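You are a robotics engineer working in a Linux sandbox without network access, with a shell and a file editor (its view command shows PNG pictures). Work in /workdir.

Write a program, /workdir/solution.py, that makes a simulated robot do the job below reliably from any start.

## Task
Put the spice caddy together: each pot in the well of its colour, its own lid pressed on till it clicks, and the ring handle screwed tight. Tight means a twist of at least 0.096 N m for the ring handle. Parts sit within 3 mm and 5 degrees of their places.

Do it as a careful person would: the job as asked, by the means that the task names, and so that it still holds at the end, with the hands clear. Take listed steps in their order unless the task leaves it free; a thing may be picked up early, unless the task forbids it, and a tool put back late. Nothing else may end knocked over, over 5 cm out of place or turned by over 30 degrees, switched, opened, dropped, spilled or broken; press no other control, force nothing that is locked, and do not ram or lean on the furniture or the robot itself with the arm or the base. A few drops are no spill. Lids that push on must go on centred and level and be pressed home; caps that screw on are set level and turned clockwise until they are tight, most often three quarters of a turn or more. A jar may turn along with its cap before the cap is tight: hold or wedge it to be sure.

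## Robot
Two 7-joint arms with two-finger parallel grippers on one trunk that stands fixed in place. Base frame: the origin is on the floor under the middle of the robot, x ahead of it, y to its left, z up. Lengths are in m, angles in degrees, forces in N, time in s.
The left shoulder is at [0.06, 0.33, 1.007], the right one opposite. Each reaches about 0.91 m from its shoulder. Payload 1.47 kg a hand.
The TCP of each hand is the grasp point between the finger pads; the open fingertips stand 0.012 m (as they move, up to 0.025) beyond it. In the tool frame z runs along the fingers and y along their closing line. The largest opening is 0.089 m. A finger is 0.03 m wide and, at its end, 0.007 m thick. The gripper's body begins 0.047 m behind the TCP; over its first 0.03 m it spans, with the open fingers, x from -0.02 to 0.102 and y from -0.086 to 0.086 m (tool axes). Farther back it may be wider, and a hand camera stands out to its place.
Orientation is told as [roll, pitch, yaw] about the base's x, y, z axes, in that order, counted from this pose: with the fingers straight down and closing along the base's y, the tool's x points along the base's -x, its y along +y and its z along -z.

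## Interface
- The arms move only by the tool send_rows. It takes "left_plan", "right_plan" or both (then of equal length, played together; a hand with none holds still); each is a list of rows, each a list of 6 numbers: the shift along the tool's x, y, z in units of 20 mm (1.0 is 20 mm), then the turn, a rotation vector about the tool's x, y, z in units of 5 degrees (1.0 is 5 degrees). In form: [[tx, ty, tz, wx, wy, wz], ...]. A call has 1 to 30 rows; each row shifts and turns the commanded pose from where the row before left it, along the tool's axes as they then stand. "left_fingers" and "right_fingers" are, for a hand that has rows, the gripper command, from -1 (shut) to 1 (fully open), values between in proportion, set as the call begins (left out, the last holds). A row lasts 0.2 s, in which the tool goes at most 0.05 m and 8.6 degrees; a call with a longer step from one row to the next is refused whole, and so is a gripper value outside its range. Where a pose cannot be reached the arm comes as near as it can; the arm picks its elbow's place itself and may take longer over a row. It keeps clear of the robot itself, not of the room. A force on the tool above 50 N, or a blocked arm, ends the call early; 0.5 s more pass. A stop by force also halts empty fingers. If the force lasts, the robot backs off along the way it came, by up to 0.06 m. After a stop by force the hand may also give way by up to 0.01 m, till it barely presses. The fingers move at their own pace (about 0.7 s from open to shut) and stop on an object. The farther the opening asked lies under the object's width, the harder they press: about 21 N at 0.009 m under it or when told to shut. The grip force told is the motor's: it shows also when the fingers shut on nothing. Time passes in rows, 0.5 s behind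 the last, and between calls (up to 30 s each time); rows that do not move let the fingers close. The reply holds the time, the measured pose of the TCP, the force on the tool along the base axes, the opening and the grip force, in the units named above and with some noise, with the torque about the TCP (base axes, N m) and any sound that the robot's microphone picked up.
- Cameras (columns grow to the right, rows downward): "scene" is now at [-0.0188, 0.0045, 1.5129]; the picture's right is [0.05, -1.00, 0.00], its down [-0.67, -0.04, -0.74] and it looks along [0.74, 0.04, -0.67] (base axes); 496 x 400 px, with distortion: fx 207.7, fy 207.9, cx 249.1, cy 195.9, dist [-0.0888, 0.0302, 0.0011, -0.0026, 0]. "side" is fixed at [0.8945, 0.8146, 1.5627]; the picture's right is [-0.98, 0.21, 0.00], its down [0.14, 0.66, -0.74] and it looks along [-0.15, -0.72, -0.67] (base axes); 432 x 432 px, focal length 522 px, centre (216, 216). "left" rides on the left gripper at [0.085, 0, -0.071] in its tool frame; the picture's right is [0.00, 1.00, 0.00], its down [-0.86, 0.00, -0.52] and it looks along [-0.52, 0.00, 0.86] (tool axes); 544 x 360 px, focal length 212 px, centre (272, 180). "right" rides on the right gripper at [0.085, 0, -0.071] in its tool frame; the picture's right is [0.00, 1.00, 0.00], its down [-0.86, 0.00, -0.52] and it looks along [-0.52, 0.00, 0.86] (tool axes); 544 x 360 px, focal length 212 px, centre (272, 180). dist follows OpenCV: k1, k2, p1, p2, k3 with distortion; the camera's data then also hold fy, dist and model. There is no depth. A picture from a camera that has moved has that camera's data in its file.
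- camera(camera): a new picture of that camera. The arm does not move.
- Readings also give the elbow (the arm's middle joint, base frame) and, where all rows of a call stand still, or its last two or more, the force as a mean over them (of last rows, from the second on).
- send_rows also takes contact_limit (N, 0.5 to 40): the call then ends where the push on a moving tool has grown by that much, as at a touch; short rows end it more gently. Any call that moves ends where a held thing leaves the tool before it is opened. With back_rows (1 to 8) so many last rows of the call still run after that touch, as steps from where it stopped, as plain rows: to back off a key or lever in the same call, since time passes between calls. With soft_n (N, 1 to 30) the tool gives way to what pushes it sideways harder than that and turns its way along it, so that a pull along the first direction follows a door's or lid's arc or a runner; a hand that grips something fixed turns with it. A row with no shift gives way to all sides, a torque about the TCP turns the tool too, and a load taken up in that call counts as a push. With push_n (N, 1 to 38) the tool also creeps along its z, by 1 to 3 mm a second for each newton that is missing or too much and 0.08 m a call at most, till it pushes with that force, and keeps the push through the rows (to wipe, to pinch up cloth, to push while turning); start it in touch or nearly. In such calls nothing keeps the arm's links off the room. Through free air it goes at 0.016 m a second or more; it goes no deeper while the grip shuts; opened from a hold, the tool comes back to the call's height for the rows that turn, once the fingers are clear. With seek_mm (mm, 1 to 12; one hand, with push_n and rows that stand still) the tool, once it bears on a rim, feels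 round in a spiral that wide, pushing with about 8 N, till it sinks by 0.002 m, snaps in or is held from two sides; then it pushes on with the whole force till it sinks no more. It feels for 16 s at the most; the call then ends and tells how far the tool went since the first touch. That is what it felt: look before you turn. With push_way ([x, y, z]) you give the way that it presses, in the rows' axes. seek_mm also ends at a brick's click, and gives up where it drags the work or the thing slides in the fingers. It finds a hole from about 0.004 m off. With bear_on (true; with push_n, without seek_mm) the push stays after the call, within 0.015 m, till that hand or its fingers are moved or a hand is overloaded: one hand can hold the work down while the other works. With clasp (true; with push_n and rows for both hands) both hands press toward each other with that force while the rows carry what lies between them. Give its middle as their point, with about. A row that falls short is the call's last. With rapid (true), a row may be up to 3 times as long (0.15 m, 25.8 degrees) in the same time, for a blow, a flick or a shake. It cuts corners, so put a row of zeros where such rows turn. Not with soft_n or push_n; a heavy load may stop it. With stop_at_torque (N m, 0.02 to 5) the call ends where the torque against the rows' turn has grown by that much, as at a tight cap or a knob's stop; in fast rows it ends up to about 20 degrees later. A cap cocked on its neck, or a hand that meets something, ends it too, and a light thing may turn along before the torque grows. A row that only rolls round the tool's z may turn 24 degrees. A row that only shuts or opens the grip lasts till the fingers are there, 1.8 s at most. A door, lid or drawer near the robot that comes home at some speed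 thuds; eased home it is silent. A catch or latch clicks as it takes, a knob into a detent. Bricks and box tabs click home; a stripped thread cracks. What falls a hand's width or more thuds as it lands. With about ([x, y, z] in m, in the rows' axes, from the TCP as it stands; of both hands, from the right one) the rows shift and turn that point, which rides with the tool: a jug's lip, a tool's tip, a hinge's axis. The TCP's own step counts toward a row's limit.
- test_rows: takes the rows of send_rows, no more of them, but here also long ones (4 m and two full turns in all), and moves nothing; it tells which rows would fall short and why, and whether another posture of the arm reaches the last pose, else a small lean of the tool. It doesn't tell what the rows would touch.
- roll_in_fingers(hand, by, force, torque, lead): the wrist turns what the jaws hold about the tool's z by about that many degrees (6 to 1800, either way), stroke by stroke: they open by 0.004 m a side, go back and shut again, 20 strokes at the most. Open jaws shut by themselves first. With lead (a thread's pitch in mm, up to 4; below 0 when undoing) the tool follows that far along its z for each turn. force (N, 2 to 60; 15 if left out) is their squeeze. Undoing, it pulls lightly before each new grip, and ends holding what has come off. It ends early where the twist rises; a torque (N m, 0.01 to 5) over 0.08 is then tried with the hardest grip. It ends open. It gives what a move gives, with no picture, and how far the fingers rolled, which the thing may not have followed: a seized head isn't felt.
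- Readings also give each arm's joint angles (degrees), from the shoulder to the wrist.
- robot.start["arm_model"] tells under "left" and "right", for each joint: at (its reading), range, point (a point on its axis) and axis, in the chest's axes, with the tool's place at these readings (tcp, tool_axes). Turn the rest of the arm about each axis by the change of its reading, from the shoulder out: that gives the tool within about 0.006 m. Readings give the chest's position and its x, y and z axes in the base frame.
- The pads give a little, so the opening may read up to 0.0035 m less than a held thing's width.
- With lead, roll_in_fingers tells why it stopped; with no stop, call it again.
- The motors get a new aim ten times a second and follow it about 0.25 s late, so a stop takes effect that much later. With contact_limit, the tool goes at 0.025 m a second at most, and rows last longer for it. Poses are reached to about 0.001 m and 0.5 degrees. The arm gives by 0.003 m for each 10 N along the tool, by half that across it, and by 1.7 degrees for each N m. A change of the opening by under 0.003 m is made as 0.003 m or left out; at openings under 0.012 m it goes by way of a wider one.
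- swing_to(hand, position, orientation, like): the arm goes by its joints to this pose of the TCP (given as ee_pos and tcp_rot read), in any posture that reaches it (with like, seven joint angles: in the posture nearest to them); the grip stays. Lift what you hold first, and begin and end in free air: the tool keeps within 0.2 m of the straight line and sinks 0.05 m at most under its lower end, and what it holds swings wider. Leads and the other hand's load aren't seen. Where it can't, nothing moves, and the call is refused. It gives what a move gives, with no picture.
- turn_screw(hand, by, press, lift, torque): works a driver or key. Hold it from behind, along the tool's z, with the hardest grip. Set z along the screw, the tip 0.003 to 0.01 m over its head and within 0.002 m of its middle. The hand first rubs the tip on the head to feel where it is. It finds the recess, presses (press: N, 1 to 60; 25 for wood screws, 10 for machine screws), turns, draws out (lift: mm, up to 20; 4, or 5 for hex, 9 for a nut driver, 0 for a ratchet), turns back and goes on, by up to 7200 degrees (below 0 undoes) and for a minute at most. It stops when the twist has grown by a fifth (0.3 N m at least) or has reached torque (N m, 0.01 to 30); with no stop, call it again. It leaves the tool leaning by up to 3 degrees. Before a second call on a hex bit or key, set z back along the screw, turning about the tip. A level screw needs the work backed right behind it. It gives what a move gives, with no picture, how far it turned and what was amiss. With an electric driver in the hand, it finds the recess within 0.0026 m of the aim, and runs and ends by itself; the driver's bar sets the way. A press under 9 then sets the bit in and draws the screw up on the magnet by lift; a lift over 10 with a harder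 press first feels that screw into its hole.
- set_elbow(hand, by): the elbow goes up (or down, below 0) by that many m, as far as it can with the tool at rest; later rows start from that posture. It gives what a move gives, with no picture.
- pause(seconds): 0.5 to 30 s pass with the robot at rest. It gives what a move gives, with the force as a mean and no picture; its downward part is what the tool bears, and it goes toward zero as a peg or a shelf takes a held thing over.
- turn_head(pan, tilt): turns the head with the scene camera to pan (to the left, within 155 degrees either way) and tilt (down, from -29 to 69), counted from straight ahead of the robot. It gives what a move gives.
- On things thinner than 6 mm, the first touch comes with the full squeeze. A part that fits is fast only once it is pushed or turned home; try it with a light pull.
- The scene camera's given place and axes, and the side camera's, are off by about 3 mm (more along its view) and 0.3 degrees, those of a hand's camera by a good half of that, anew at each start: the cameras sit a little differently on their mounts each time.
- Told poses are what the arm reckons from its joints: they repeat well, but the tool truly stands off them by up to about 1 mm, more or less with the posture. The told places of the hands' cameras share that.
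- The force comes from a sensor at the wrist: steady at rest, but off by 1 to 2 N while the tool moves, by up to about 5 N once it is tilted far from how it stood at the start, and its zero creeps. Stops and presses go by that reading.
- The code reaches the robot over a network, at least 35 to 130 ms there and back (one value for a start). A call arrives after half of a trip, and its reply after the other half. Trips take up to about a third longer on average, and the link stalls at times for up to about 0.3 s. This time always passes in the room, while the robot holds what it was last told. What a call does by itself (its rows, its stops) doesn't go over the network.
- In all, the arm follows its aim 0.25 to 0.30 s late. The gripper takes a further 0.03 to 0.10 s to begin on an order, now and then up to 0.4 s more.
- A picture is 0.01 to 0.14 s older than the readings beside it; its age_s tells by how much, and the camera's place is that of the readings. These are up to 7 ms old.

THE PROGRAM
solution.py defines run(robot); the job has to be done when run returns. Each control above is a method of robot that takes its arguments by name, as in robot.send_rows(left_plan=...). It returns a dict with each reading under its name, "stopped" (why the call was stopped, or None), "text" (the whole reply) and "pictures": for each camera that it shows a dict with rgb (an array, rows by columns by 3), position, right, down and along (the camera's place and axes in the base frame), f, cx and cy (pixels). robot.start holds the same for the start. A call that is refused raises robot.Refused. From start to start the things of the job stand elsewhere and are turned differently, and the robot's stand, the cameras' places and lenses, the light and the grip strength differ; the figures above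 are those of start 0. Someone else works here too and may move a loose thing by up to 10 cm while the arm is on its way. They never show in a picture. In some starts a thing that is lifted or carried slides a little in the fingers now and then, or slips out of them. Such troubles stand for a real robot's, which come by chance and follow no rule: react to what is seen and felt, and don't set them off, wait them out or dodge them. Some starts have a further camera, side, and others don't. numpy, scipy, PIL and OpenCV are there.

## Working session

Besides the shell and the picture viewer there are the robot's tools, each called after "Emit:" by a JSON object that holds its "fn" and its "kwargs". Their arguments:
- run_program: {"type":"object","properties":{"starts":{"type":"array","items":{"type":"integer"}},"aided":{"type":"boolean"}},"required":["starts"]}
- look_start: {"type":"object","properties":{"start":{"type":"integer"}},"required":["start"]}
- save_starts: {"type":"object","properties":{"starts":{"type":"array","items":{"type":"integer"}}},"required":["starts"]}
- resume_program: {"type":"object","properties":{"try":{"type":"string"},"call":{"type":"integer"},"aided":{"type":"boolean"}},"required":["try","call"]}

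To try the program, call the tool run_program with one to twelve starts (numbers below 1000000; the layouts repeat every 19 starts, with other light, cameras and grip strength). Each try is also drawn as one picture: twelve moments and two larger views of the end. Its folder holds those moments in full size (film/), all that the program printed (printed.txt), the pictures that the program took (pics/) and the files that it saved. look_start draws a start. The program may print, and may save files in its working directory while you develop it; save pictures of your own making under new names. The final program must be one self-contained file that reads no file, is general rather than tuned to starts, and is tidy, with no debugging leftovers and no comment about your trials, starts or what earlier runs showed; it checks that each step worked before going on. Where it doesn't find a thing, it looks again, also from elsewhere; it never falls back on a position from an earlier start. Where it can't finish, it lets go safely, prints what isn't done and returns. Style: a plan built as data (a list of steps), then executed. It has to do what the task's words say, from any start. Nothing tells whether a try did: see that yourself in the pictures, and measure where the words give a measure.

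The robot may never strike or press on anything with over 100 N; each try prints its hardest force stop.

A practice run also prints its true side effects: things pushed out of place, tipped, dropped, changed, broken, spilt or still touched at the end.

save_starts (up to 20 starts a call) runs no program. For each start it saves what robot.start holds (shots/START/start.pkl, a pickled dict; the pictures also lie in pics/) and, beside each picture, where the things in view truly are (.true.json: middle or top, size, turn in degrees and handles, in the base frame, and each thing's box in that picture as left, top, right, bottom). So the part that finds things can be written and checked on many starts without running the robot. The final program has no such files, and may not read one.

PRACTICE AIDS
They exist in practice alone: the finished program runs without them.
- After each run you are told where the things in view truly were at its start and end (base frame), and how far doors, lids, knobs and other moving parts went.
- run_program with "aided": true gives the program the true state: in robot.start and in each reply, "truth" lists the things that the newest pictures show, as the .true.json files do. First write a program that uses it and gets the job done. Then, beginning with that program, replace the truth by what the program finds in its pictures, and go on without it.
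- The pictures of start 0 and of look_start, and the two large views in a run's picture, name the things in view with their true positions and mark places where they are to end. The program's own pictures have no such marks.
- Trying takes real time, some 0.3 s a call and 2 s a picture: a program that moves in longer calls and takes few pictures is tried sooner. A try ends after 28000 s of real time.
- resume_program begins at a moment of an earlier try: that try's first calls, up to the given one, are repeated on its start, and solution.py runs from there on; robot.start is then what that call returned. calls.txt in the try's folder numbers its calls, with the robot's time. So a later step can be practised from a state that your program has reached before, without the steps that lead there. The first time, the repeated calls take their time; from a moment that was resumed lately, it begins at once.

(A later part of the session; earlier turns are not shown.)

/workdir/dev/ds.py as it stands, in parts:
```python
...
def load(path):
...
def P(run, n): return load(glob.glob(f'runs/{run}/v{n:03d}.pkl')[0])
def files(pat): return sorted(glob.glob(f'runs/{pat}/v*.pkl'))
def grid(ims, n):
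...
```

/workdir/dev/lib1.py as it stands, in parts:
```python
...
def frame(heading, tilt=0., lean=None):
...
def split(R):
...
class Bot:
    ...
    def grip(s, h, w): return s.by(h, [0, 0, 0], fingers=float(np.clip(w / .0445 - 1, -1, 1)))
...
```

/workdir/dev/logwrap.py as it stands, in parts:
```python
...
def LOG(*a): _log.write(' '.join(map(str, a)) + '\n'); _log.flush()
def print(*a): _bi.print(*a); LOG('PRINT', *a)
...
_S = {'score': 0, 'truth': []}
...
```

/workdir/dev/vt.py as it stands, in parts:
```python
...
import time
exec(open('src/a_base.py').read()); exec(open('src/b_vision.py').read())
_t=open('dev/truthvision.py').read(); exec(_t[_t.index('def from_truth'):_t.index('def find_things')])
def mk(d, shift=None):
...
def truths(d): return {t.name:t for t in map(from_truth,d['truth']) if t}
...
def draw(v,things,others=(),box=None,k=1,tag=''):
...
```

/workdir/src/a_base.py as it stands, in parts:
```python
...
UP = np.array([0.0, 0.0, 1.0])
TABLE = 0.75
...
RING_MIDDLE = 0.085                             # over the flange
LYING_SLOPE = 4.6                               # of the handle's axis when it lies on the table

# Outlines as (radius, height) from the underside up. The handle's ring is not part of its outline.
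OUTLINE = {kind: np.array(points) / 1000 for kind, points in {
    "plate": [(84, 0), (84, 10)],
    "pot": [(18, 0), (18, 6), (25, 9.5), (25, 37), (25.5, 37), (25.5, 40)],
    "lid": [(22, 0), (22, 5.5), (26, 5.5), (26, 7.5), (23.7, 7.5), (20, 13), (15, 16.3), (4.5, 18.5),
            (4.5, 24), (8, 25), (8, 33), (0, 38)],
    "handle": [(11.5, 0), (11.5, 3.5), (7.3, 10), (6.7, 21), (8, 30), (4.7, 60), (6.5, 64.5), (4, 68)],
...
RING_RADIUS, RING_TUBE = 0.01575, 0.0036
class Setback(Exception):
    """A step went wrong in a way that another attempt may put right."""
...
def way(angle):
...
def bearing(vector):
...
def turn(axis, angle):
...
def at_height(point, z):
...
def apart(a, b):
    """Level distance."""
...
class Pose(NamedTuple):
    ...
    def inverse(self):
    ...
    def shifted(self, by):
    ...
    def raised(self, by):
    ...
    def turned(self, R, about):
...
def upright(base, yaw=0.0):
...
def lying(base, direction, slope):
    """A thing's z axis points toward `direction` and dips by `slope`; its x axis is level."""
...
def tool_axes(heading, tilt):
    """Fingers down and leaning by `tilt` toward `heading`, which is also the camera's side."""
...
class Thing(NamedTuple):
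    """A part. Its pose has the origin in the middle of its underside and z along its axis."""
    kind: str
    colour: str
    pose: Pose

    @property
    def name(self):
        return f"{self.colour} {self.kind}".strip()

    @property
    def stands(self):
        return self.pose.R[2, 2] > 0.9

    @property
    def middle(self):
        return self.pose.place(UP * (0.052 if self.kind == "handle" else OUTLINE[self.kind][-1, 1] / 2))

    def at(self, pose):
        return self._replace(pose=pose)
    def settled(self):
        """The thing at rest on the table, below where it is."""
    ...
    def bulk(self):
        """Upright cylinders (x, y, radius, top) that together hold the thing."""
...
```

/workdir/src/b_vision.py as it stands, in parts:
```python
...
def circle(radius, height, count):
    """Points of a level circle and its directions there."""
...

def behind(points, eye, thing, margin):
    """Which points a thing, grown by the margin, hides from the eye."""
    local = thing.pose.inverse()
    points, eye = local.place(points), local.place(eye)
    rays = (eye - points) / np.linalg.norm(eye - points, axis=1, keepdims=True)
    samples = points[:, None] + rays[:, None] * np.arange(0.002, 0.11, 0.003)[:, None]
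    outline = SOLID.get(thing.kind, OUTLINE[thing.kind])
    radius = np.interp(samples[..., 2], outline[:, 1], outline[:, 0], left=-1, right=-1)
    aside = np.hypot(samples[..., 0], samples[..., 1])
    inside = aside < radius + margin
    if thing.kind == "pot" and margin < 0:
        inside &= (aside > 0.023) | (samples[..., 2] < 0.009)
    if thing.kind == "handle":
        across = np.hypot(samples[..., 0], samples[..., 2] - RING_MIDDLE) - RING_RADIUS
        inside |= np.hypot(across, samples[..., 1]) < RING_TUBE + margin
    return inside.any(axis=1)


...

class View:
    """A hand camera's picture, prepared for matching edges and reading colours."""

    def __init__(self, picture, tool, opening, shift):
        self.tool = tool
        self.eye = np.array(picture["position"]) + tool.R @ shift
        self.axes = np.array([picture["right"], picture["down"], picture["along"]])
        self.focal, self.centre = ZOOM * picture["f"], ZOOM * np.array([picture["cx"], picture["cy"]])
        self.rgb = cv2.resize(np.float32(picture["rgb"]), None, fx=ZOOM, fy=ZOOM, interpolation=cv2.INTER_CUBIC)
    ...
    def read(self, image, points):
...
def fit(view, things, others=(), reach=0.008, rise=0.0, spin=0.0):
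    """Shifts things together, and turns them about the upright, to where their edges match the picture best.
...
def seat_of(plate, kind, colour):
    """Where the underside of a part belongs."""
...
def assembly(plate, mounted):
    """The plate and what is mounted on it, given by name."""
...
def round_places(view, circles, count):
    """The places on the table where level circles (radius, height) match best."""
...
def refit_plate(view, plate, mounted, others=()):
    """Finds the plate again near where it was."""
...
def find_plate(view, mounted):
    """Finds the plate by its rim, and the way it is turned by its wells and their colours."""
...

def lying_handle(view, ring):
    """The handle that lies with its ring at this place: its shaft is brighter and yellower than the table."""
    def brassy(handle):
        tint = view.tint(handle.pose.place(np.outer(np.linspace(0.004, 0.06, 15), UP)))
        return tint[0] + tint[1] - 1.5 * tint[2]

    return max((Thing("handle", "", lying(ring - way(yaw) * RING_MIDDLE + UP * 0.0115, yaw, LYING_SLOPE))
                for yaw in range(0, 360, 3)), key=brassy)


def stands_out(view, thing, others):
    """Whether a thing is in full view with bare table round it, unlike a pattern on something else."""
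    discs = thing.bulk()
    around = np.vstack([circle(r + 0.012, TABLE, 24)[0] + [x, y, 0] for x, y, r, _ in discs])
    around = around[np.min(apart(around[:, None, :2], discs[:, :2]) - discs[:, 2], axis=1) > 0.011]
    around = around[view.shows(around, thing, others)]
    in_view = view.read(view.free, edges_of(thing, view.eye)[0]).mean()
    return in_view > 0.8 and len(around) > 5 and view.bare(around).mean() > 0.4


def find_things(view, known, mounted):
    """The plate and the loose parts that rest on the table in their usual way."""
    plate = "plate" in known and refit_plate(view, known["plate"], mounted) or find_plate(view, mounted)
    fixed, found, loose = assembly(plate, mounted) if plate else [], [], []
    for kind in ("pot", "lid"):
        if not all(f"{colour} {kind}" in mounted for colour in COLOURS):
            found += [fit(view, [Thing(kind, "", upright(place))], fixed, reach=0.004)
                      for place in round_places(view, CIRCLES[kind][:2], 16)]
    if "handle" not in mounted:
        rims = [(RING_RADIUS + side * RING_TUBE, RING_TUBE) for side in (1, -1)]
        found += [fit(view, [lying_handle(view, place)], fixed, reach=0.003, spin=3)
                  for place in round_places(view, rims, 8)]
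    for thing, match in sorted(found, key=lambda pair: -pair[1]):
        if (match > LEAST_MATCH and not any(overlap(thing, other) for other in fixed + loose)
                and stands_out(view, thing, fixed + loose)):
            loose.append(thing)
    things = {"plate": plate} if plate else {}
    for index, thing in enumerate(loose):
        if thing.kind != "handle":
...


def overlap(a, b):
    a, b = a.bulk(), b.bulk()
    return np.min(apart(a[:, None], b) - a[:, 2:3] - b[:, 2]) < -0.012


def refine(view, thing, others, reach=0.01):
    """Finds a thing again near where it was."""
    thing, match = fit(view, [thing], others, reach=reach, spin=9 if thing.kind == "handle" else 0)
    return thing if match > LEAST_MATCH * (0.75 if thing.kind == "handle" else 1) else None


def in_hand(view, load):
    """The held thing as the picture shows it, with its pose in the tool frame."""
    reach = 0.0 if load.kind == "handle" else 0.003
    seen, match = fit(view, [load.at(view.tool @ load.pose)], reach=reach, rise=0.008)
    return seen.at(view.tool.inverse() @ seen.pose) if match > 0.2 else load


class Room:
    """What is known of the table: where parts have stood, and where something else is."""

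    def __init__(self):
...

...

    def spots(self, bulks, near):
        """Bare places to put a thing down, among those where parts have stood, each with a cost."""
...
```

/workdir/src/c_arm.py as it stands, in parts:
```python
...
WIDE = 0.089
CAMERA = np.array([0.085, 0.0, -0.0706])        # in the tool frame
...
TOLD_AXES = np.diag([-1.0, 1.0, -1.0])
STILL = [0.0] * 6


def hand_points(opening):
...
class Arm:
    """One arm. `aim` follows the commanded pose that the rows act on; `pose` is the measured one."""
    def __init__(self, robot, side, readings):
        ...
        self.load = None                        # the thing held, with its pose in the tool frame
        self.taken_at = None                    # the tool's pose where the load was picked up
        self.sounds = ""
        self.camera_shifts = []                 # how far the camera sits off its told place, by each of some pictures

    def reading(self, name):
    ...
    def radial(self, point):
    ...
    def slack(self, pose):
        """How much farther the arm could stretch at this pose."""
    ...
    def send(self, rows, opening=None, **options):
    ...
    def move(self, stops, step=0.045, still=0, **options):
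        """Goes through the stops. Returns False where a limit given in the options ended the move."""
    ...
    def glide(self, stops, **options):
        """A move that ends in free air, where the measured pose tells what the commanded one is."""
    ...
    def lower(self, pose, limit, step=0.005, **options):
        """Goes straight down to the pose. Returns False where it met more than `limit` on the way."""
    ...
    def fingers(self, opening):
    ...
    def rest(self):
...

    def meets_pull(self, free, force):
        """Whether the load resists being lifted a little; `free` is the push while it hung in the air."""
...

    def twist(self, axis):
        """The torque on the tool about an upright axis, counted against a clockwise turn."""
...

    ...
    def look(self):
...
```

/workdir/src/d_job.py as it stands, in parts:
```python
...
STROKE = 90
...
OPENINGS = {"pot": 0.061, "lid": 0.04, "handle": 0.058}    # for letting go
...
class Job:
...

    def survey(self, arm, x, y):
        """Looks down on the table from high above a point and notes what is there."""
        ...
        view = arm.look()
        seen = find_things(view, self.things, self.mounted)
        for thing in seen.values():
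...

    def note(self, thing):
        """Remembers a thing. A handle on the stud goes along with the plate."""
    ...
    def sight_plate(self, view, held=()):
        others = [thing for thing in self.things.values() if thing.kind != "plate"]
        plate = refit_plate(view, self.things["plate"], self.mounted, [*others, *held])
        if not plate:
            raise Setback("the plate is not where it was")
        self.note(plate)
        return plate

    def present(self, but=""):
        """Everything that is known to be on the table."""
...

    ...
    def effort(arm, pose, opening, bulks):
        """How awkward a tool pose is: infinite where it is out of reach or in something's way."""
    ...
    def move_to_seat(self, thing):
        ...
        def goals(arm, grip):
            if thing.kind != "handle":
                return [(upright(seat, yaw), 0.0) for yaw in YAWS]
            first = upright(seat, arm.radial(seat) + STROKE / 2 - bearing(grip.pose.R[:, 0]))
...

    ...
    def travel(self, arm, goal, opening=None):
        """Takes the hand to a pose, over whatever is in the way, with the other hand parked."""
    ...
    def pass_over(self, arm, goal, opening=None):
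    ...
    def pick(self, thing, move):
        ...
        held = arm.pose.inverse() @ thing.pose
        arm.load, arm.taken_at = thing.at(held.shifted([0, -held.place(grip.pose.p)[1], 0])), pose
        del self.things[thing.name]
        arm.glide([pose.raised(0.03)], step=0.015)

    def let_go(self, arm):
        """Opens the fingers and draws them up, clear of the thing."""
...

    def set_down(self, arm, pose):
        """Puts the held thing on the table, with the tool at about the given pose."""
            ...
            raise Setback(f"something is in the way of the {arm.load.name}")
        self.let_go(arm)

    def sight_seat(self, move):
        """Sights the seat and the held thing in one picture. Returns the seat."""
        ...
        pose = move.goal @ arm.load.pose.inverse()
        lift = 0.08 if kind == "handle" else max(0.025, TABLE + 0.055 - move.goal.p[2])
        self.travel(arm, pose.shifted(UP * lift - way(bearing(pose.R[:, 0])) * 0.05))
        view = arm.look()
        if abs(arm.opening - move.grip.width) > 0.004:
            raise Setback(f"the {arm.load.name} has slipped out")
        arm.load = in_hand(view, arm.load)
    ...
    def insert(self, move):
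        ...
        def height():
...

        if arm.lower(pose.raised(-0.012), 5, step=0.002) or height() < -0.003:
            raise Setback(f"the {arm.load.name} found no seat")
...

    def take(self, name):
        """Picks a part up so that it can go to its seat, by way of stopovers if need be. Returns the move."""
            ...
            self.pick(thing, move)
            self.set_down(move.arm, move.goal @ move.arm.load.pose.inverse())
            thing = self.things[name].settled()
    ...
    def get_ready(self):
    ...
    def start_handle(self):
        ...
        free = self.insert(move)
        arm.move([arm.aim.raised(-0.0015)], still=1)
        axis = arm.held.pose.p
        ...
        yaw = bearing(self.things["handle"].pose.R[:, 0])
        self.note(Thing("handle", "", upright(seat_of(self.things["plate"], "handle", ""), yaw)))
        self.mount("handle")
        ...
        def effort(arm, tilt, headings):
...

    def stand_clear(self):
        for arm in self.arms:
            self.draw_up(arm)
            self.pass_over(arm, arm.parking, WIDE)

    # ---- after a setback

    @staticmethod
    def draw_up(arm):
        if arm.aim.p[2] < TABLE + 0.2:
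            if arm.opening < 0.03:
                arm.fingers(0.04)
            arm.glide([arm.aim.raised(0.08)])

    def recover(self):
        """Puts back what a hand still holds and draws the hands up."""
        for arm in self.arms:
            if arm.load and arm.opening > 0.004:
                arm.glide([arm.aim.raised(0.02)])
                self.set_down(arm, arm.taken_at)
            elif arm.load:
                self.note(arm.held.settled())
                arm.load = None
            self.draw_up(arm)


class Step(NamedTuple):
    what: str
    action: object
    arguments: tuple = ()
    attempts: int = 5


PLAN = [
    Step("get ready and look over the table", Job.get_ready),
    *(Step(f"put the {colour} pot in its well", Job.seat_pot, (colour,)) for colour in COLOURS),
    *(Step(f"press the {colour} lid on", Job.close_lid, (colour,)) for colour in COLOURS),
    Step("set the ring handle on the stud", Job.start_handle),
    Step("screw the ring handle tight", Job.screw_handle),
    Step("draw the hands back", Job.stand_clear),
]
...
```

View /workdir/dev/m.png

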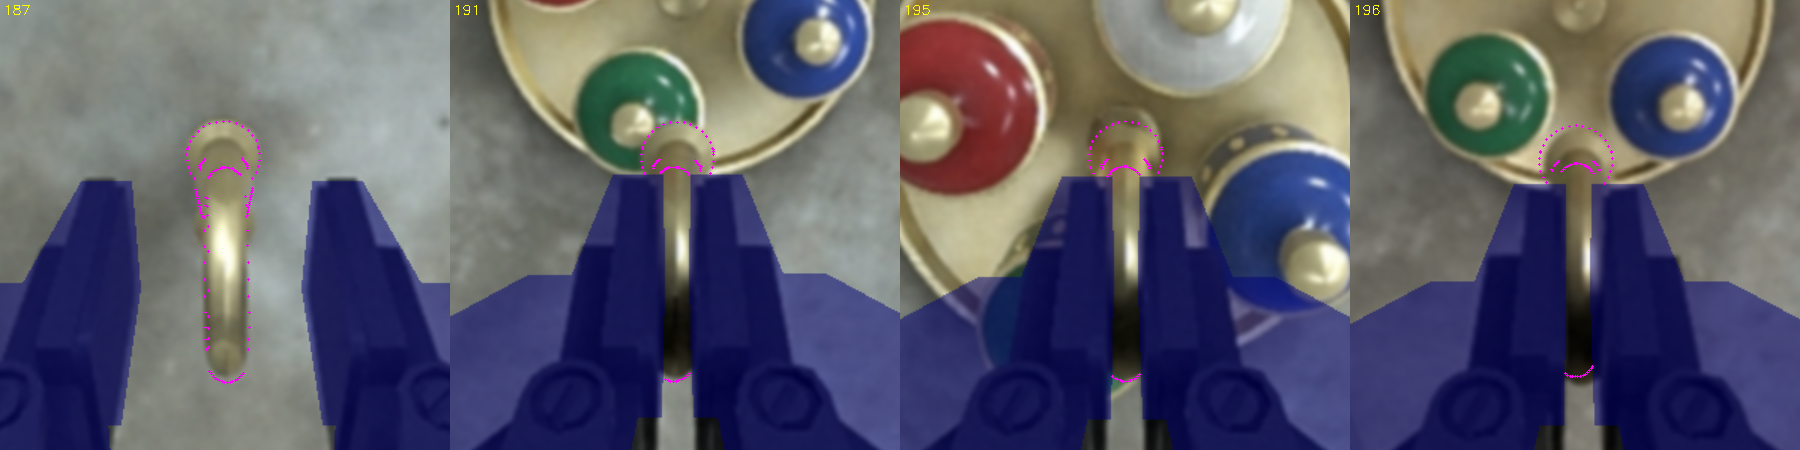

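```bash
cd /workdir && sed -i 's/l\[:150\]/l[:170]/' dev/logwrap.py; grep -h -B5 -A3 seek runs/017_start[67]/log.txt | cut -c1-420; grep -h seek runs/017_start9/log.txt | cut -c200-; grep -h seek runs/01[45]*/log.txt | cut -c100-; cat > dev/t.py <<'EOF'
exec(open('dev/vt.py').read())
ims=[]
for f in files('017_start12'):
    d=load(f)
    if not d['who'].startswith('survey'): continue
    v=mk(d,d['shift']); T=truths(d)
    if 'handle' in T and (len(ims)<1 or int(f[-7:-4])>160) and len(ims)<6: ims.append(draw(v,[],box=(T['handle'].middle,100),k=1.5,tag=f[-8:])); tt=[t for t in d['truth'] if 'handle' in t['name']]
print(tt)
cv2.imwrite('dev/m.png',grid(ims,6))
EOF
python3 dev/t.py
```

```text
153 glide<travel<insert l t=271.6 [624.0, 18.7, 851.7] [0.0, 31.2, 150.2] F [1.4, -1.4, -0.4] Mz 0.05 o 0.016   cpu=0.6
154 rest<insert<close_lid l t=273.0 [623.9, 18.8, 851.8] [0.0, 31.2, 150.2] F [1.5, -1.6, -0.5] Mz 0.06 o 0.016   
155 lower<insert<close_lid l t=275.7 [623.5, 18.5, 838.3] [-0.1, 31.3, 150.2] F [0.9, -1.3, 1.1] Mz 0.07 o 0.016 {'contact_limit': 5} ["stopped in row 10 (left hand): the force on the tool changed by as much as was asked; the commanded pose now lies on the row's line, as far along as t"] 
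156 camera left insert<close_lid 
   V in_hand green lid  m=0.63 err [-0.1, 0.1, 1.8] tilt 1
157 insert<close_lid l t=293.4 [623.4, 18.8, 837.2] [0.2, 31.8, 150.4] F [-0.3, -2.9, 6.7] Mz 0.06 o 0.016 {'push_n': 9, 'seek_mm': 4} ['the left tool went since the first touch: [-0.0003, 0.0002, -0.001]'] 
158 insert<close_lid l t=294.5 [623.1, 19.0, 837.3] [-0.1, 31.6, 151.1] F [1.2, -2.9, 2.9] Mz 0.05 o 0.016   
159 lower<close_lid l t=296.6 [623.6, 20.0, 835.9] [0.1, 31.5, 151.1] F [-0.4, -1.3, 2.6] Mz 0.03 o 0.016 {'contact_limit': 18} ['heard: snap', "stopped in row 7 (left hand): the force on the tool changed by as much as was asked; the commanded pose now lies on the row's line, as far along as th"] 
160 fingers<let_go<close_lid l t=297.7 [623.6, 20.1, 835.8] [0.1, 31.5, 151.1] F [1.4, -1.5, 0.5] Mz 0.05 o 0.04 {'fingers': -0.1}  
--
77 glide<travel<insert l t=134.3 [625.5, 19.3, 812.1] [-0.1, 31.0, 135.1] F [-0.1, 0.4, -2.1] Mz -0.01 o 0.0503   cpu=0.7
78 rest<insert<seat_pot l t=135.6 [625.5, 19.3, 812.1] [-0.1, 31.0, 135.0] F [-0.3, 0.5, -2.0] Mz 0.0 o 0.0503   
79 lower<insert<seat_pot l t=137.9 [625.7, 19.0, 799.3] [0.0, 30.9, 135.1] F [-0.2, 0.2, -1.9] Mz 0.0 o 0.0503 {'contact_limit': 5} ["stopped in row 9 (left hand): the force on the tool changed by as much as was asked; the commanded pose now lies on the row's line, as far along as th"] 
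80 camera left insert<seat_pot 
   V in_hand green pot  m=0.59 err [1.4, 1.0, 0.3] tilt 0
81 insert<seat_pot l t=152.1 [633.5, 22.5, 796.4] [-0.2, 30.9, 135.5] F [-2.9, 5.4, 6.0] Mz 0.08 o 0.0503 {'push_n': 9, 'seek_mm': 4} ['the left tool went since the first touch: [0.0078, 0.0038, -0.0001]'] 
82 insert<seat_pot l t=153.1 [632.9, 22.0, 796.4] [-0.5, 30.9, 135.5] F [0.9, 2.9, -0.1] Mz 0.01 o 0.0503   
83 fingers<let_go<seat_pot l t=154.2 [631.5, 20.3, 795.4] [0.0, 31.2, 135.2] F [-0.4, 0.5, -0.1] Mz 0.0 o 0.0607 {'fingers': 0.37}  
84 glide<let_go<seat_pot l t=155.4 [631.4, 19.8, 864.9] [0.0, 31.2, 135.3] F [-0.5, 0.3, 0.0] Mz 0.02 o 0.0607   
037, -0.005]', 'stopped in row 5 (right hand): it sank and bears again, or is held from two sides; the commanded pose is now the measured one'] 
 0.0499 {'push_n': 9, 'seek_mm': 4} ['the left tool went since the first touch: [0.0004, 0.0005, 0.0]'] 
 o 0.016 {'push_n': 9, 'seek_mm': 4} ['the left tool went since the first touch: [-0.0029, -0.002, -0.0023]'] 
 o 0.016 {'push_n': 9, 'seek_mm': 4} ['the left tool went since the first touch: [0.0003, -0.0028, -0.0021]'] 
7 o 0.016 {'push_n': 9, 'seek_mm': 4} ['the right tool went since the first touch: [0.001, -0.0027, -0.0021]'] 
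0.0504 {'push_n': 9, 'seek_mm': 4} ['the right tool went since the first touch: [-0.0047, 0.0076, -0.0042]'] 
[{'name': 'ring handle', 'centre': [0.656, -0.194, 0.762], 'size': [0.039, 0.023, 0.104], 'yaw': 153.0, 'tilt': 89, 'foot_top_z': [0.75, 0.775]}]
```

View /workdir/dev/m.png

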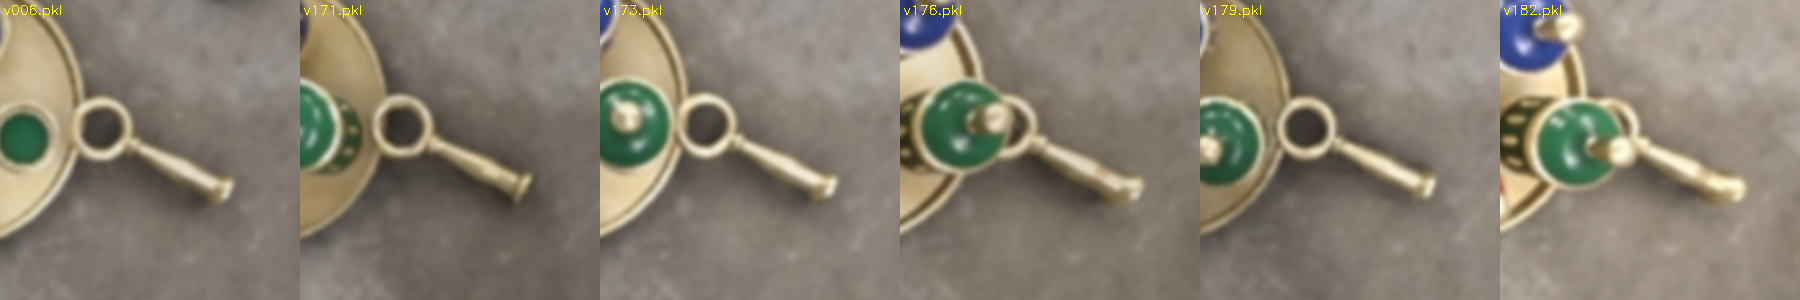

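```bash
cd /workdir && grep -h -B4 -A7 "left the tool" runs/017_start8/log.txt | grep -v PRINT | cut -c1-200; grep -h -B3 "left the tool" runs/015*/log.txt | grep -v PRINT | cut -c1-170
```

```text
35 lower<pick<take l t=69.1 [698.4, 200.7, 791.9] [-0.3, 30.9, 164.7] F [-0.4, 0.1, 0.4] Mz 0.0 o 0.064 {'contact_limit': 8}  
36 camera left sight<pick<take 
   V refine white pot stands m=0.51 err [0.3, 0.5, 0.0] tilt 0
37 fingers<pick<take l t=71.0 [698.5, 200.8, 792.2] [-0.3, 30.9, 164.7] F [-0.4, 0.1, 0.5] Mz 0.0 o 0.0504 {'fingers': -1.0}  
38 glide<pick<take l t=72.8 [698.9, 201.1, 822.6] [-0.2, 31.0, 164.8] F [-0.3, 0.2, 0.4] Mz -0.01 o 0.0112  ['stopped in row 4 (left hand): the held thing left the tool; the commanded pose is now the 
39 glide<recover l t=73.9 [699.2, 201.1, 842.1] [-0.2, 31.0, 164.8] F [-0.2, 0.2, 0.1] Mz -0.02 o 0.0   
40 glide<travel<set_down l t=75.4 [698.5, 200.9, 807.5] [-0.2, 31.0, 164.7] F [-0.3, 0.1, 0.4] Mz 0.0 o 0.0   
41 lower<set_down<recover l t=77.3 [698.4, 200.3, 790.8] [-0.3, 31.0, 164.7] F [-0.4, 0.5, 0.8] Mz 0.0 o 0.0 {'contact_limit': 6}  
42 fingers<let_go<set_down l t=79.4 [701.3, 200.4, 797.0] [-0.2, 31.6, 164.8] F [0.1, -0.5, 7.0] Mz 0.0 o 0.0595 {'fingers': 0.37}  
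43 glide<let_go<set_down l t=81.3 [699.1, 200.6, 860.4] [-0.1, 30.9, 164.8] F [-0.2, 0.1, 0.5] Mz -0.01 o 0.0608   
44 glide<draw_up<recover l t=82.6 [698.8, 200.4, 941.0] [-0.1, 30.9, 164.8] F [-0.2, -0.1, 0.4] Mz 0.01 o 0.0608   
45 glide<travel<survey l t=85.3 [567.6, 319.9, 1047.1] [0.2, 28.0, -179.9] F [-0.4, 0.0, 0.3] Mz 0.0 o 0.0889 {'fingers': 1.0}  
--
69 camera left sight<pick<take 
   V refine red pot stands m=0.53 err [-0.2, 1.1, 0.0] tilt 0
70 fingers<pick<take l t=125.6 [611.1, 331.0, 791.8] [-0.1, 31.1, 179.7] F [-0.7, -0.1, 0.4] Mz 0.0 o 0.0504 {'fingers': -1.0}  
71 glide<pick<take l t=127.1 [610.9, 331.3, 822.2] [-0.1, 31.1, 179.8] F [-0.5, 0.0, -1.4] Mz 0.0 o 0.0504   
72 glide<travel<sight_seat l t=129.1 [608.2, 197.8, 836.7] [0.1, 31.0, 170.9] F [-0.5, 0.0, 0.4] Mz 0.0 o 0.0  ['stopped in row 6 (left hand): the held thing left the tool; the commanded pose is now t
73 fingers<draw_up<recover l t=130.4 [608.3, 197.6, 836.6] [0.1, 30.9, 171.0] F [-0.6, 0.1, 0.4] Mz 0.0 o 0.04 {'fingers': -0.1}  
74 glide<draw_up<recover l t=131.6 [608.3, 197.8, 917.1] [0.1, 30.9, 171.0] F [-0.6, 0.1, 0.3] Mz 0.0 o 0.04   
75 glide<travel<survey l t=134.3 [568.2, 320.0, 1047.9] [0.0, 28.0, 179.9] F [-0.3, -0.1, 0.3] Mz 0.0 o 0.0889 {'fingers': 1.0}  
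76 camera left survey<find<take 
   V found {'plate': [690, 58], 'green pot': [814, 312], 'red lid': [558, -117]}
77 glide<travel<survey l t=138.2 [568.4, 120.0, 1047.8] [0.0, 28.0, 179.9] F [-0.5, 0.1, 0.3] Mz -0.01 o 0.0889 {'fingers': 1.0}  cpu=1.4
78 camera left survey<find<take 
122 glide<pick<close_lid r t=208.3 [634.4, -128.7, 844.8] [0.0, 31.2, -164.9] F [0.4, -1.1, 0.1] Mz 0.1 o 0.0401 {'fingers': -0.1}  
123 lower<pick<close_lid r t=211.0 [633.8, -128.9, 798.4] [0.0, 31.2, -164.9] F [0.5, -0.8, 0.3] Mz 0.09 o 0.0401 {'contact_limit': 8}  
124 fingers<pick<close_lid r t=212.2 [634.1, -128.9, 798.8] [-0.1, 30.7, -165.0] F [0.1, -0.6, 0.2] Mz 0.07 o 0.016 {'fingers': -1.0}  
125 glide<pick<close_lid r t=213.7 [634.1, -128.9, 829.2] [-0.1, 30.7, -165.0] F [0.4, -0.5, 0.0] Mz 0.06 o 0.0  ['stopped in row 4 (right hand): the held thing left the 
--
88 lower<pick<close_lid r t=143.5 [633.4, -298.2, 798.9] [0.1, 30.9, 180.0] F [1.7, -0.4, 0.4] Mz 0.07 o 0.04 {'contact_limit': 8}  
89 fingers<pick<close_lid r t=144.7 [633.5, -298.0, 799.0] [0.1, 30.9, -180.0] F [1.3, 0.3, 0.5] Mz 0.05 o 0.016 {'fingers': -1.0}  
90 glide<pick<close_lid r t=146.1 [633.3, -298.1, 828.8] [0.1, 30.9, -180.0] F [1.0, -0.8, -0.6] Mz 0.08 o 0.016   
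91 glide<travel<aim_at_seat r t=148.2 [660.7, -120.4, 860.3] [0.1, 30.8, -165.8] F [0.7, -0.3, 0.2] Mz 0.06 o 0.0  ['stopped in row 8 (right hand): the held thing left th
```

```bash
cd /workdir && python3 - <<'EOF'
def sub(path, old, new, count=1):
    s = open(path).read(); assert s.count(old) >= 1, (path, old); open(path, 'w').write(s.replace(old, new, count))
def between(path, a, b, new):
    s = open(path).read(); i = s.index(a); j = s.index(b, i); open(path, 'w').write(s[:i] + new + s[j:])
A='src/c_arm.py'; J='src/d_job.py'; V='src/b_vision.py'; B='src/a_base.py'
between(A, '    def meets_pull', '    def twist', '''    def bear(self, push):
        """Edges the tool down or up till it bears down with about this force. Returns whether it came to that."""
        for _ in range(7):
            if abs(push - self.push) < 1:
                self.aim = Pose(at_height(self.aim.p, self.pose.p[2]), self.aim.R)
                return True
            self.move([self.aim.raised(np.clip((self.push - push) / STIFFNESS, -0.002, 0.003))], still=3)
        return False

''')
sub(A, 'STILL = [0.0] * 6\n', 'STILL = [0.0] * 6\nSTIFFNESS = 1600                                # N/m, of the arm at the tool\n')
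sub(A, '''        self.taken_at = None                    # the tool's pose where the load was picked up
''', '''        self.load_width = None
        self.taken_from = None                  # the load as it stood before
''')
sub(A, '''    @property
    def held(self):''', '''    @property
    def holds(self):
        return bool(self.load) and abs(self.opening - self.load_width) < 0.004

    @property
    def held(self):''')
sub(J, '''        arm.load, arm.taken_at = thing.at(held.shifted([0, -held.place(grip.pose.p)[1], 0])), pose
        del self.things[thing.name]
''', '''        arm.load, arm.load_width = thing.at(held.shifted([0, -held.place(grip.pose.p)[1], 0])), arm.opening
        arm.taken_from = self.things.pop(thing.name)
''')
sub(J, 'if abs(arm.opening - move.grip.width) > 0.004:\n            raise Setback(f"the {arm.load.name} has slipped', 'if not arm.holds:\n            raise Setback(f"the {arm.load.name} has slipped')
sub(J, '''        lift = 0.08 if kind == "handle" else max(0.025, TABLE + 0.055 - move.goal.p[2])
        self.travel(arm, pose.shifted(UP * lift - way(bearing(pose.R[:, 0])) * 0.05))
''', '''        lift, back = {"pot": (0.051, 0.05), "lid": (0.025, 0.05), "handle": (0.075, 0.095)}[kind]
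        self.travel(arm, pose.shifted(UP * lift - way(bearing(pose.R[:, 0])) * back))
''')
between(J, '        if arm.lower(pose.raised(-0.012)', '    def take(', '''        arm.lower(pose.raised(-0.002), 8, step=0.003, still=3)
        if not arm.bear(free + 3.5) or height() < -0.003:
            raise Setback(f"the {arm.load.name} found no seat")
        if height() > 0.0026 and arm.load.kind != "handle":
            arm.load = in_hand(arm.look(), arm.load)
        if height() > 0.009:
            raise Setback(f"something is in the way of the {arm.load.name}")
        if height() > 0.0026:
            arm.send([STILL] * 5, push_n=8, seek_mm=4, push_way=(-arm.aim.R[2]).tolist())
            arm.aim = arm.pose
            arm.bear(free + 3.5)
        if height() > 0.004:
            raise Setback(f"the {arm.load.name} did not go in")
        return free

''')
between(J, '        arm.move([arm.aim.raised(-0.0015)], still=1)', '        self.let_go(arm)\n        yaw', '''        seat = seat_of(self.things["plate"], "handle", "")
        arm.move([arm.aim.turned(turn(UP, -angle), seat) for angle in range(5, STROKE + 1, 5)], still=3)
        if not arm.bear(free - 2.8):
            raise Setback("the thread has not taken")
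        arm.bear(free + 1)
''')
sub(J, 'upright(seat_of(self.things["plate"], "handle", ""), yaw)', 'upright(seat, yaw)')
between(J, '    def set_down(', '    def sight_seat', '''    def set_down(self, arm, goal):
        """Puts the held thing on the table in about the given pose."""
        pose = goal @ arm.load.pose.inverse()
        self.travel(arm, pose.raised(0.015))
        if not arm.lower(pose.raised(-0.0015), 6, step=0.003) and arm.pose.p[2] > pose.p[2] + 0.009:
            raise Setback(f"something is in the way of the {arm.load.name}")
        self.let_go(arm)

''')
sub(J, 'self.set_down(move.arm, move.goal @ move.arm.load.pose.inverse())', 'self.set_down(move.arm, move.goal)')
between(J, '        plate = refit_plate(view, self.things["plate"], self.mounted, [*others', '    def present', '''        plate = refit_plate(view, self.things["plate"], self.mounted, [*others, *held])
        self.note(plate or find_plate(view, self.mounted) or self.things["plate"])
        if not plate:
            raise Setback("the plate is not where it was")
        return plate

''')
between(J, '    def stand_clear', 'class Step', '''    def stand_clear(self):
        self.recover()
        for arm in self.arms:
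            self.pass_over(arm, arm.parking, WIDE)

    # ---- after a setback

    def put_back(self, arm, attempt):
        """Puts the load where it came from or, at later attempts, on another bare spot."""
        arm.lower(arm.aim.raised(0.02), 8)
        thing, bulks = arm.taken_from, self.bulks()
        goals = [thing.pose] + [thing.pose.shifted(at_height(spot - thing.middle, 0))
                                for spot, _ in self.room.spots(bulks, thing.middle)]
        goals = [goal for goal in goals if not any(overlap(thing.at(goal), other) for other in self.present())
                 and self.effort(arm, goal @ arm.load.pose.inverse(), OPENINGS[thing.kind], bulks) < np.inf]
        self.set_down(arm, goals[attempt % len(goals)] if goals else thing.pose)

    def free_hand(self, arm, attempt):
        if arm.load:
            arm.rest()
        if arm.holds:
            self.put_back(arm, attempt)
        elif arm.load:
            self.note(arm.held.settled())
            arm.load = None
        elif arm.reading("finger_force") > 2 and arm.opening > 0.002:
            arm.fingers(arm.opening + 0.012)
        if arm.aim.p[2] < TABLE + 0.17:
            arm.glide([arm.aim.raised(0.08)])

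    def recover(self):
        """Puts down what a hand still holds and draws the hands up."""
        for arm in self.arms:
            for attempt in range(5):
                try:
                    self.free_hand(arm, attempt)
                    break
                except Setback as setback:
                    print(f"freeing the {arm.side} hand: {setback}")


''')
# vision
between(V, 'def in_hand', 'class Room', '''def in_hand(view, load):
    """The held thing as the picture shows it, with its pose in the tool frame.

    Of a handle that hangs by its ring only the flange shows, which tells its place but not its height.
    """
    seen, match = fit(view, [load.at(view.tool @ load.pose)], reach=0.003, rise=0.0 if load.kind == "handle" else 0.008)
    return seen.at(view.tool.inverse() @ seen.pose) if match > 0.25 else load


''')
between(V, 'def lying_handle', 'def stands_out', '''def lying_handle(view, ring, slope):
    """The handle that lies with its ring at this place: its shaft is brighter and yellower than the table."""
    def brassy(handle):
        tint = view.tint(handle.pose.place(np.outer(np.linspace(0.004, 0.06, 15), UP)))
        return tint[0] + tint[1] - 1.5 * tint[2]

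    return max((Thing("handle", "", lying(ring - way(yaw) * RING_MIDDLE + UP * 0.0115, yaw, slope))
                for yaw in range(0, 360, 3)), key=brassy)


''')
between(V, '        rims = [(RING', '    for thing, match in sorted', '''        for slope in (LYING_SLOPE, PROPPED_SLOPE):
            rims = [(RING_RADIUS + side * RING_TUBE, 0.0115 - RING_MIDDLE * np.radians(slope)) for side in (1, -1)]
            found += [fit(view, [lying_handle(view, place, slope)], fixed, reach=0.003, spin=3)
                      for place in round_places(view, rims, 8)
                      if (slope == PROPPED_SLOPE) == bool(plate and apart(place, plate.pose.p) < 0.103)]
''')
sub(V, '''    a, b = a.bulk(), b.bulk()
    return np.min(apart(a[:, None], b) - a[:, 2:3] - b[:, 2]) < -0.012''', '''    """Whether two things would take up the same room."""
    a, b = a.bulk(), b.bulk()
    return np.min(apart(a[:, None], b) - a[:, 2:3] - b[:, 2]) < -0.012''')
sub(B, "LYING_SLOPE = 4.6                               # of the handle's axis when it lies on the table\n", "LYING_SLOPE, PROPPED_SLOPE = 4.6, -1.0          # of the handle's axis: on the table, and with its ring on the plate\n")
EOF
cat > dev/t.py <<'EOF'
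exec(open('dev/vt.py').read())
for n in (6,171,173,179):
    d=P('017_start12',n); v=mk(d,d['shift']); T=truths(d)['handle']; F=find_things(v,{},d['mounted']); h=F.get('handle')
    print(n,list(F),h and ((h.middle-T.middle)*1e3,h.pose.R[:,2]))
    if not h:
        slope=-1;rims = [(RING_RADIUS + side * RING_TUBE, 0.0115 - RING_MIDDLE * np.radians(slope)) for side in (1, -1)]
        for p in round_places(v,rims,8): print(p,apart(p,F['plate'].pose.p),apart(p,T.pose.place(UP*.085)))
        fx=assembly(F['plate'],d['mounted']); print(fit(v,[T],fx,reach=.003,spin=3)[1],stands_out(v,T,fx),[overlap(T,o) for o in fx])
EOF
python3 dev/t.py; grep finger_force -r start0/*.json 2>/dev/null | head -2
```

```text
6 ['plate', 'white pot', 'green pot', 'red pot', 'blue pot', 'red lid', 'green lid', 'blue lid', 'white lid'] None
[ 0.67   -0.1644  0.75  ] 0.0950685529624335 0.00046737383690848055
[ 0.696  -0.0284  0.75  ] 0.044180108733978825 0.1383218764049111
[ 0.662  -0.1144  0.75  ] 0.04833883306531598 0.050656436292073816
[ 0.726  -0.0844  0.75  ] 0.04719935765664649 0.09734133585201037
[ 0.632  -0.0504  0.75  ] 0.05282020533446601 0.1202613378703694
[0.702  0.1416 0.75  ] 0.21261065528120943 0.30756534211680947
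[0.582  0.1596 0.75  ] 0.25003612378173046 0.33580620254251436
[ 0.542  -0.3564  0.75  ] 0.318395168978971 0.23105929395442568
0.50161326 True [np.True_]
171 ['plate'] None
[ 0.6702 -0.166   0.75  ] 0.09500817399110535 0.0016034556159038313
[ 0.8962 -0.406   0.75  ] 0.3968844366117388 0.33014689053820095
[ 0.7382 -0.078   0.75  ] 0.05634739327283346 0.10962592978525104
[ 0.6702 -0.112   0.75  ] 0.04199815439680896 0.052606022501564605
[ 0.7462 -0.068   0.75  ] 0.06410992726947844 0.12243094103851218
[ 0.7362 -0.524   0.75  ] 0.4554597877788277 0.3652691975840801
[ 0.6802 -0.106   0.75  ] 0.034305646769167294 0.059320775820408664
[ 0.7282 -0.506   0.75  ] 0.4366769006554763 0.3461613894493027
0.54337543 True [np.True_, np.False_, np.False_, np.False_, np.False_, np.False_, np.False_, np.False_, np.False_]
173 ['plate'] None
[ 0.6715 -0.1663  0.75  ] 0.09446306003526232 0.0017765767238024797
[ 0.8975 -0.4163  0.75  ] 0.40533902376828773 0.3386203028214141
[ 0.7515 -0.0843  0.75  ] 0.06973424039189266 0.11371828061933763
[ 0.6755 -0.1243  0.75  ] 0.052296137879614686 0.04055408482639679
[ 0.6435 -0.0503  0.75  ] 0.04511583323766619 0.11755818830661828
[ 0.7155 -0.0103  0.75  ] 0.07029631395625927 0.16059569663243276
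[0.4455 0.3417 0.75  ] 0.47735519539531085 0.5542401142382951
[ 0.7435 -0.5163  0.75  ] 0.4479245278658837 0.35909768352565935
0.51113415 True [np.True_, np.False_, np.False_, np.False_, np.False_, np.False_, np.False_, np.False_, np.False_]
179 ['plate'] None
[ 0.6697 -0.1665  0.75  ] 0.09447447586388726 0.0022933465558262855
[ 0.9217 -0.4525  0.75  ] 0.4484913736998311 0.38176605579278317
[ 0.8917 -0.4145  0.75  ] 0.4003839595071097 0.33341552254924633
[ 0.6557 -0.1085  0.75  ] 0.04470729387081135 0.05814425242115881
[ 0.9197 -0.3865  0.75  ] 0.3929969362291882 0.33331606751321496
[ 0.7317 -0.0725  0.75  ] 0.048909003193240014 0.11031230114291812
[ 0.9557 -0.4185  0.75  ] 0.44033160219626405 0.3814823748161132
[ 0.9177 -0.4425  0.75  ] 0.4379018149027199 0.37161483079898294
0.49068075 True [np.True_, np.False_, np.False_, np.False_, np.False_, np.False_, np.False_, np.False_, np.False_]
```

```bash
cd /workdir && python3 - <<'EOF'
def sub(path, old, new, count=1):
    s = open(path).read(); assert s.count(old) >= 1, (path, old); open(path, 'w').write(s.replace(old, new, count))
def between(path, a, b, new):
    s = open(path).read(); i = s.index(a); j = s.index(b, i); open(path, 'w').write(s[:i] + new + s[j:])
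J='src/d_job.py'; V='src/b_vision.py'
between(J, '    def survey(', '        seen = find_things', '''    def look_from(self, arm, x, y, height):
        """A picture from above a point of the table, or from as near to that as the arm reaches."""
        R = tool_axes(0, 28)
        pose = Pose([x, y, TABLE + height] - R @ CAMERA, R)
        while arm.slack(pose) < 0.01:
            pose = pose.shifted(-0.01 * way(arm.radial(pose.p)))
        self.travel(arm, pose, WIDE)
        return arm.look()

    def survey(self, arm, x, y):
        """Looks down on the table from high above and notes what is there."""
        view = self.look_from(arm, x, y * arm.sign, 0.40)
''')
between(V, 'def overlap', 'def refine', '''def overlap(a, b):
    """Whether two things would take up the same room."""
    def core(thing):
        heights = np.arange(0.004, OUTLINE[thing.kind][-1, 1] - 0.003, 0.006)
        radii = np.interp(heights, *OUTLINE[thing.kind].T[::-1])
        points = [circle(share * (r - 0.004), z, 12)[0] for r, z in zip(radii, heights) for share in (0.5, 1)]
        ring = [circle(RING_RADIUS, 0, 12)[0][:, [0, 2, 1]] + UP * RING_MIDDLE] if thing.kind == "handle" else []
        return thing.pose.place(np.vstack(points + ring))

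    return any(within(one.pose.inverse().place(core(other)), one.kind, -0.001).any() for one, other in ((a, b), (b, a)))


''')
between(V, 'def behind', 'class View', '''def within(points, kind, margin):
    """Which points, given in its own frame, lie in a thing that is grown by the margin."""
    outline = np.array([(0.084, 0), (0.084, 0.0035)]) if kind == "plate" else OUTLINE[kind]
    x, y, z = np.moveaxis(points, -1, 0)
    aside = np.hypot(x, y)
    inside = aside < np.interp(z, outline[:, 1], outline[:, 0], left=-1, right=-1) + margin
    if kind == "pot" and margin < 0:
        inside &= (aside > 0.023) | (z < 0.009)
    if kind == "handle":
        inside |= np.hypot(np.hypot(x, z - RING_MIDDLE) - RING_RADIUS, y) < RING_TUBE + margin
    return inside


def behind(points, eye, thing, margin):
    """Which points a thing, grown by the margin, hides from the eye."""
    local = thing.pose.inverse()
    points, eye = local.place(points), local.place(eye)
    rays = (eye - points) / np.linalg.norm(eye - points, axis=1, keepdims=True)
    samples = points[:, None] + rays[:, None] * np.arange(0.002, 0.11, 0.003)[:, None]
    return within(samples, thing.kind, margin).any(axis=1)


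''')
sub(V, "def overlap(a, b):\n    \"\"\"Whether two things would take up the same room.\"\"\"\n", "def overlap(a, b):\n    \"\"\"Whether two things would take up the same room.\"\"\"\n")
EOF
cat > dev/dropper.py <<'EOF'

# ------------- development: opens the fingers part way through a carry
_rng = np.random.default_rng()
class _Drop:
    plan = {}       # kind -> chance
    rows = None; near = .13; given = None
_move = Arm.move
def _dropping_move(self, stops, step=0.045, still=0, **options):
    job = self.robot.job
    if self.holds and _Drop.given is not self.taken_from:
        _Drop.given = self.taken_from
        f = _sys._getframe(1); names = []
        while f: names.append(f.f_code.co_name); f = f.f_back
        _Drop.rows = _rng.uniform(0, .16) if _rng.random() < _Drop.plan.get(self.load.kind, 0) and 'rescue' not in names else None
    if self.holds and _Drop.rows is not None:
        poses = [self.aim]
        for stop in stops: poses += self.between(poses[-1], stop, .005)
        seat = seat_of(job.things['plate'], self.load.kind, self.load.colour)
        for a, b in zip(poses, poses[1:]):
            p = (b @ self.load.pose).p
            if apart(p, seat) + max(0, p[2] - seat[2] - .012) * .5 < _Drop.rows and p[2] > TABLE + .02:
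                _Drop.rows = None
                _move(self, [s for s in stops[:1] if apart(s.p, self.aim.p) < .003 and s.p[2] <= b.p[2] + .001] + [b], step)
                LOG('DROP', self.load.name, (p - job.things['plate'].pose.p).round(3)); self.fingers(self.opening + .01); self.rest()
                _move(self, [self.aim.raised(.03)]); self.fingers(0)
                _Drop.last = self.load.name, p
                raise Setback('dropped on purpose')
    return _move(self, stops, step, still, **options)
Arm.move = _dropping_move
EOF
cat > dev/study.py <<'EOF'
def _run(robot):
    job = Job(robot); job.get_ready()
    mode = MODE if MODE else ['pot', 'lid', 'lid'][_rng.integers(3)]
    _Drop.plan = {'pot': {'pot': .8}, 'lid': {'lid': .85, 'handle': 1}, 'handle': {'handle': 1}}[mode]
    for step in PLAN[1:5] if mode == 'pot' else PLAN[1:10]:
        LOG('=====', step.what); _Drop.last = None
        try: step.action(job, *step.arguments)
        except Setback as s:
            LOG('SETBACK', s); job.recover()
            if _Drop.last:
                name, p = _Drop.last; arm = job.arms[int(p[1] < 0)]
                for dx, dy in ((-.12, 0), (-.02, .13), (-.02, -.13)): job.look_from(arm, p[0] + dx, p[1] + dy, .26)
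                w = name.split()
                for t in _S['truth']:
                    if w[0] in t['name'] and ('lid' in t['name']) == (w[-1] == 'lid') and w[-1] in t['name']:
                        LOG('LANDED', name, t, 'from plate', (np.array(t['centre']) - job.things['plate'].pose.p).round(3))
                job.things.pop(name, None)
EOF
cat src/a_base.py src/b_vision.py src/c_arm.py src/d_job.py dev/logwrap.py dev/dropper.py dev/study.py > solution.py; echo 'MODE="pot"' >> solution.py; python3 -m py_compile solution.py; python3 dev/t.py
```

```text
6 ['plate', 'white pot', 'green pot', 'red pot', 'blue pot', 'red lid', 'green lid', 'blue lid', 'white lid', 'handle'] (array([40.4989, 47.982 ,  0.4075]), array([-0.8375, -0.5461,  0.0175]))
171 ['plate', 'handle'] (array([41.6671, 45.5903,  0.4075]), array([-0.8335, -0.5523,  0.0175]))
173 ['plate', 'handle'] (array([43.6684, 43.9955,  0.4075]), array([-0.8741, -0.4854,  0.0175]))
179 ['plate', 'handle'] (array([43.3064, 43.1823,  0.4075]), array([-0.8779, -0.4785,  0.0175]))
```

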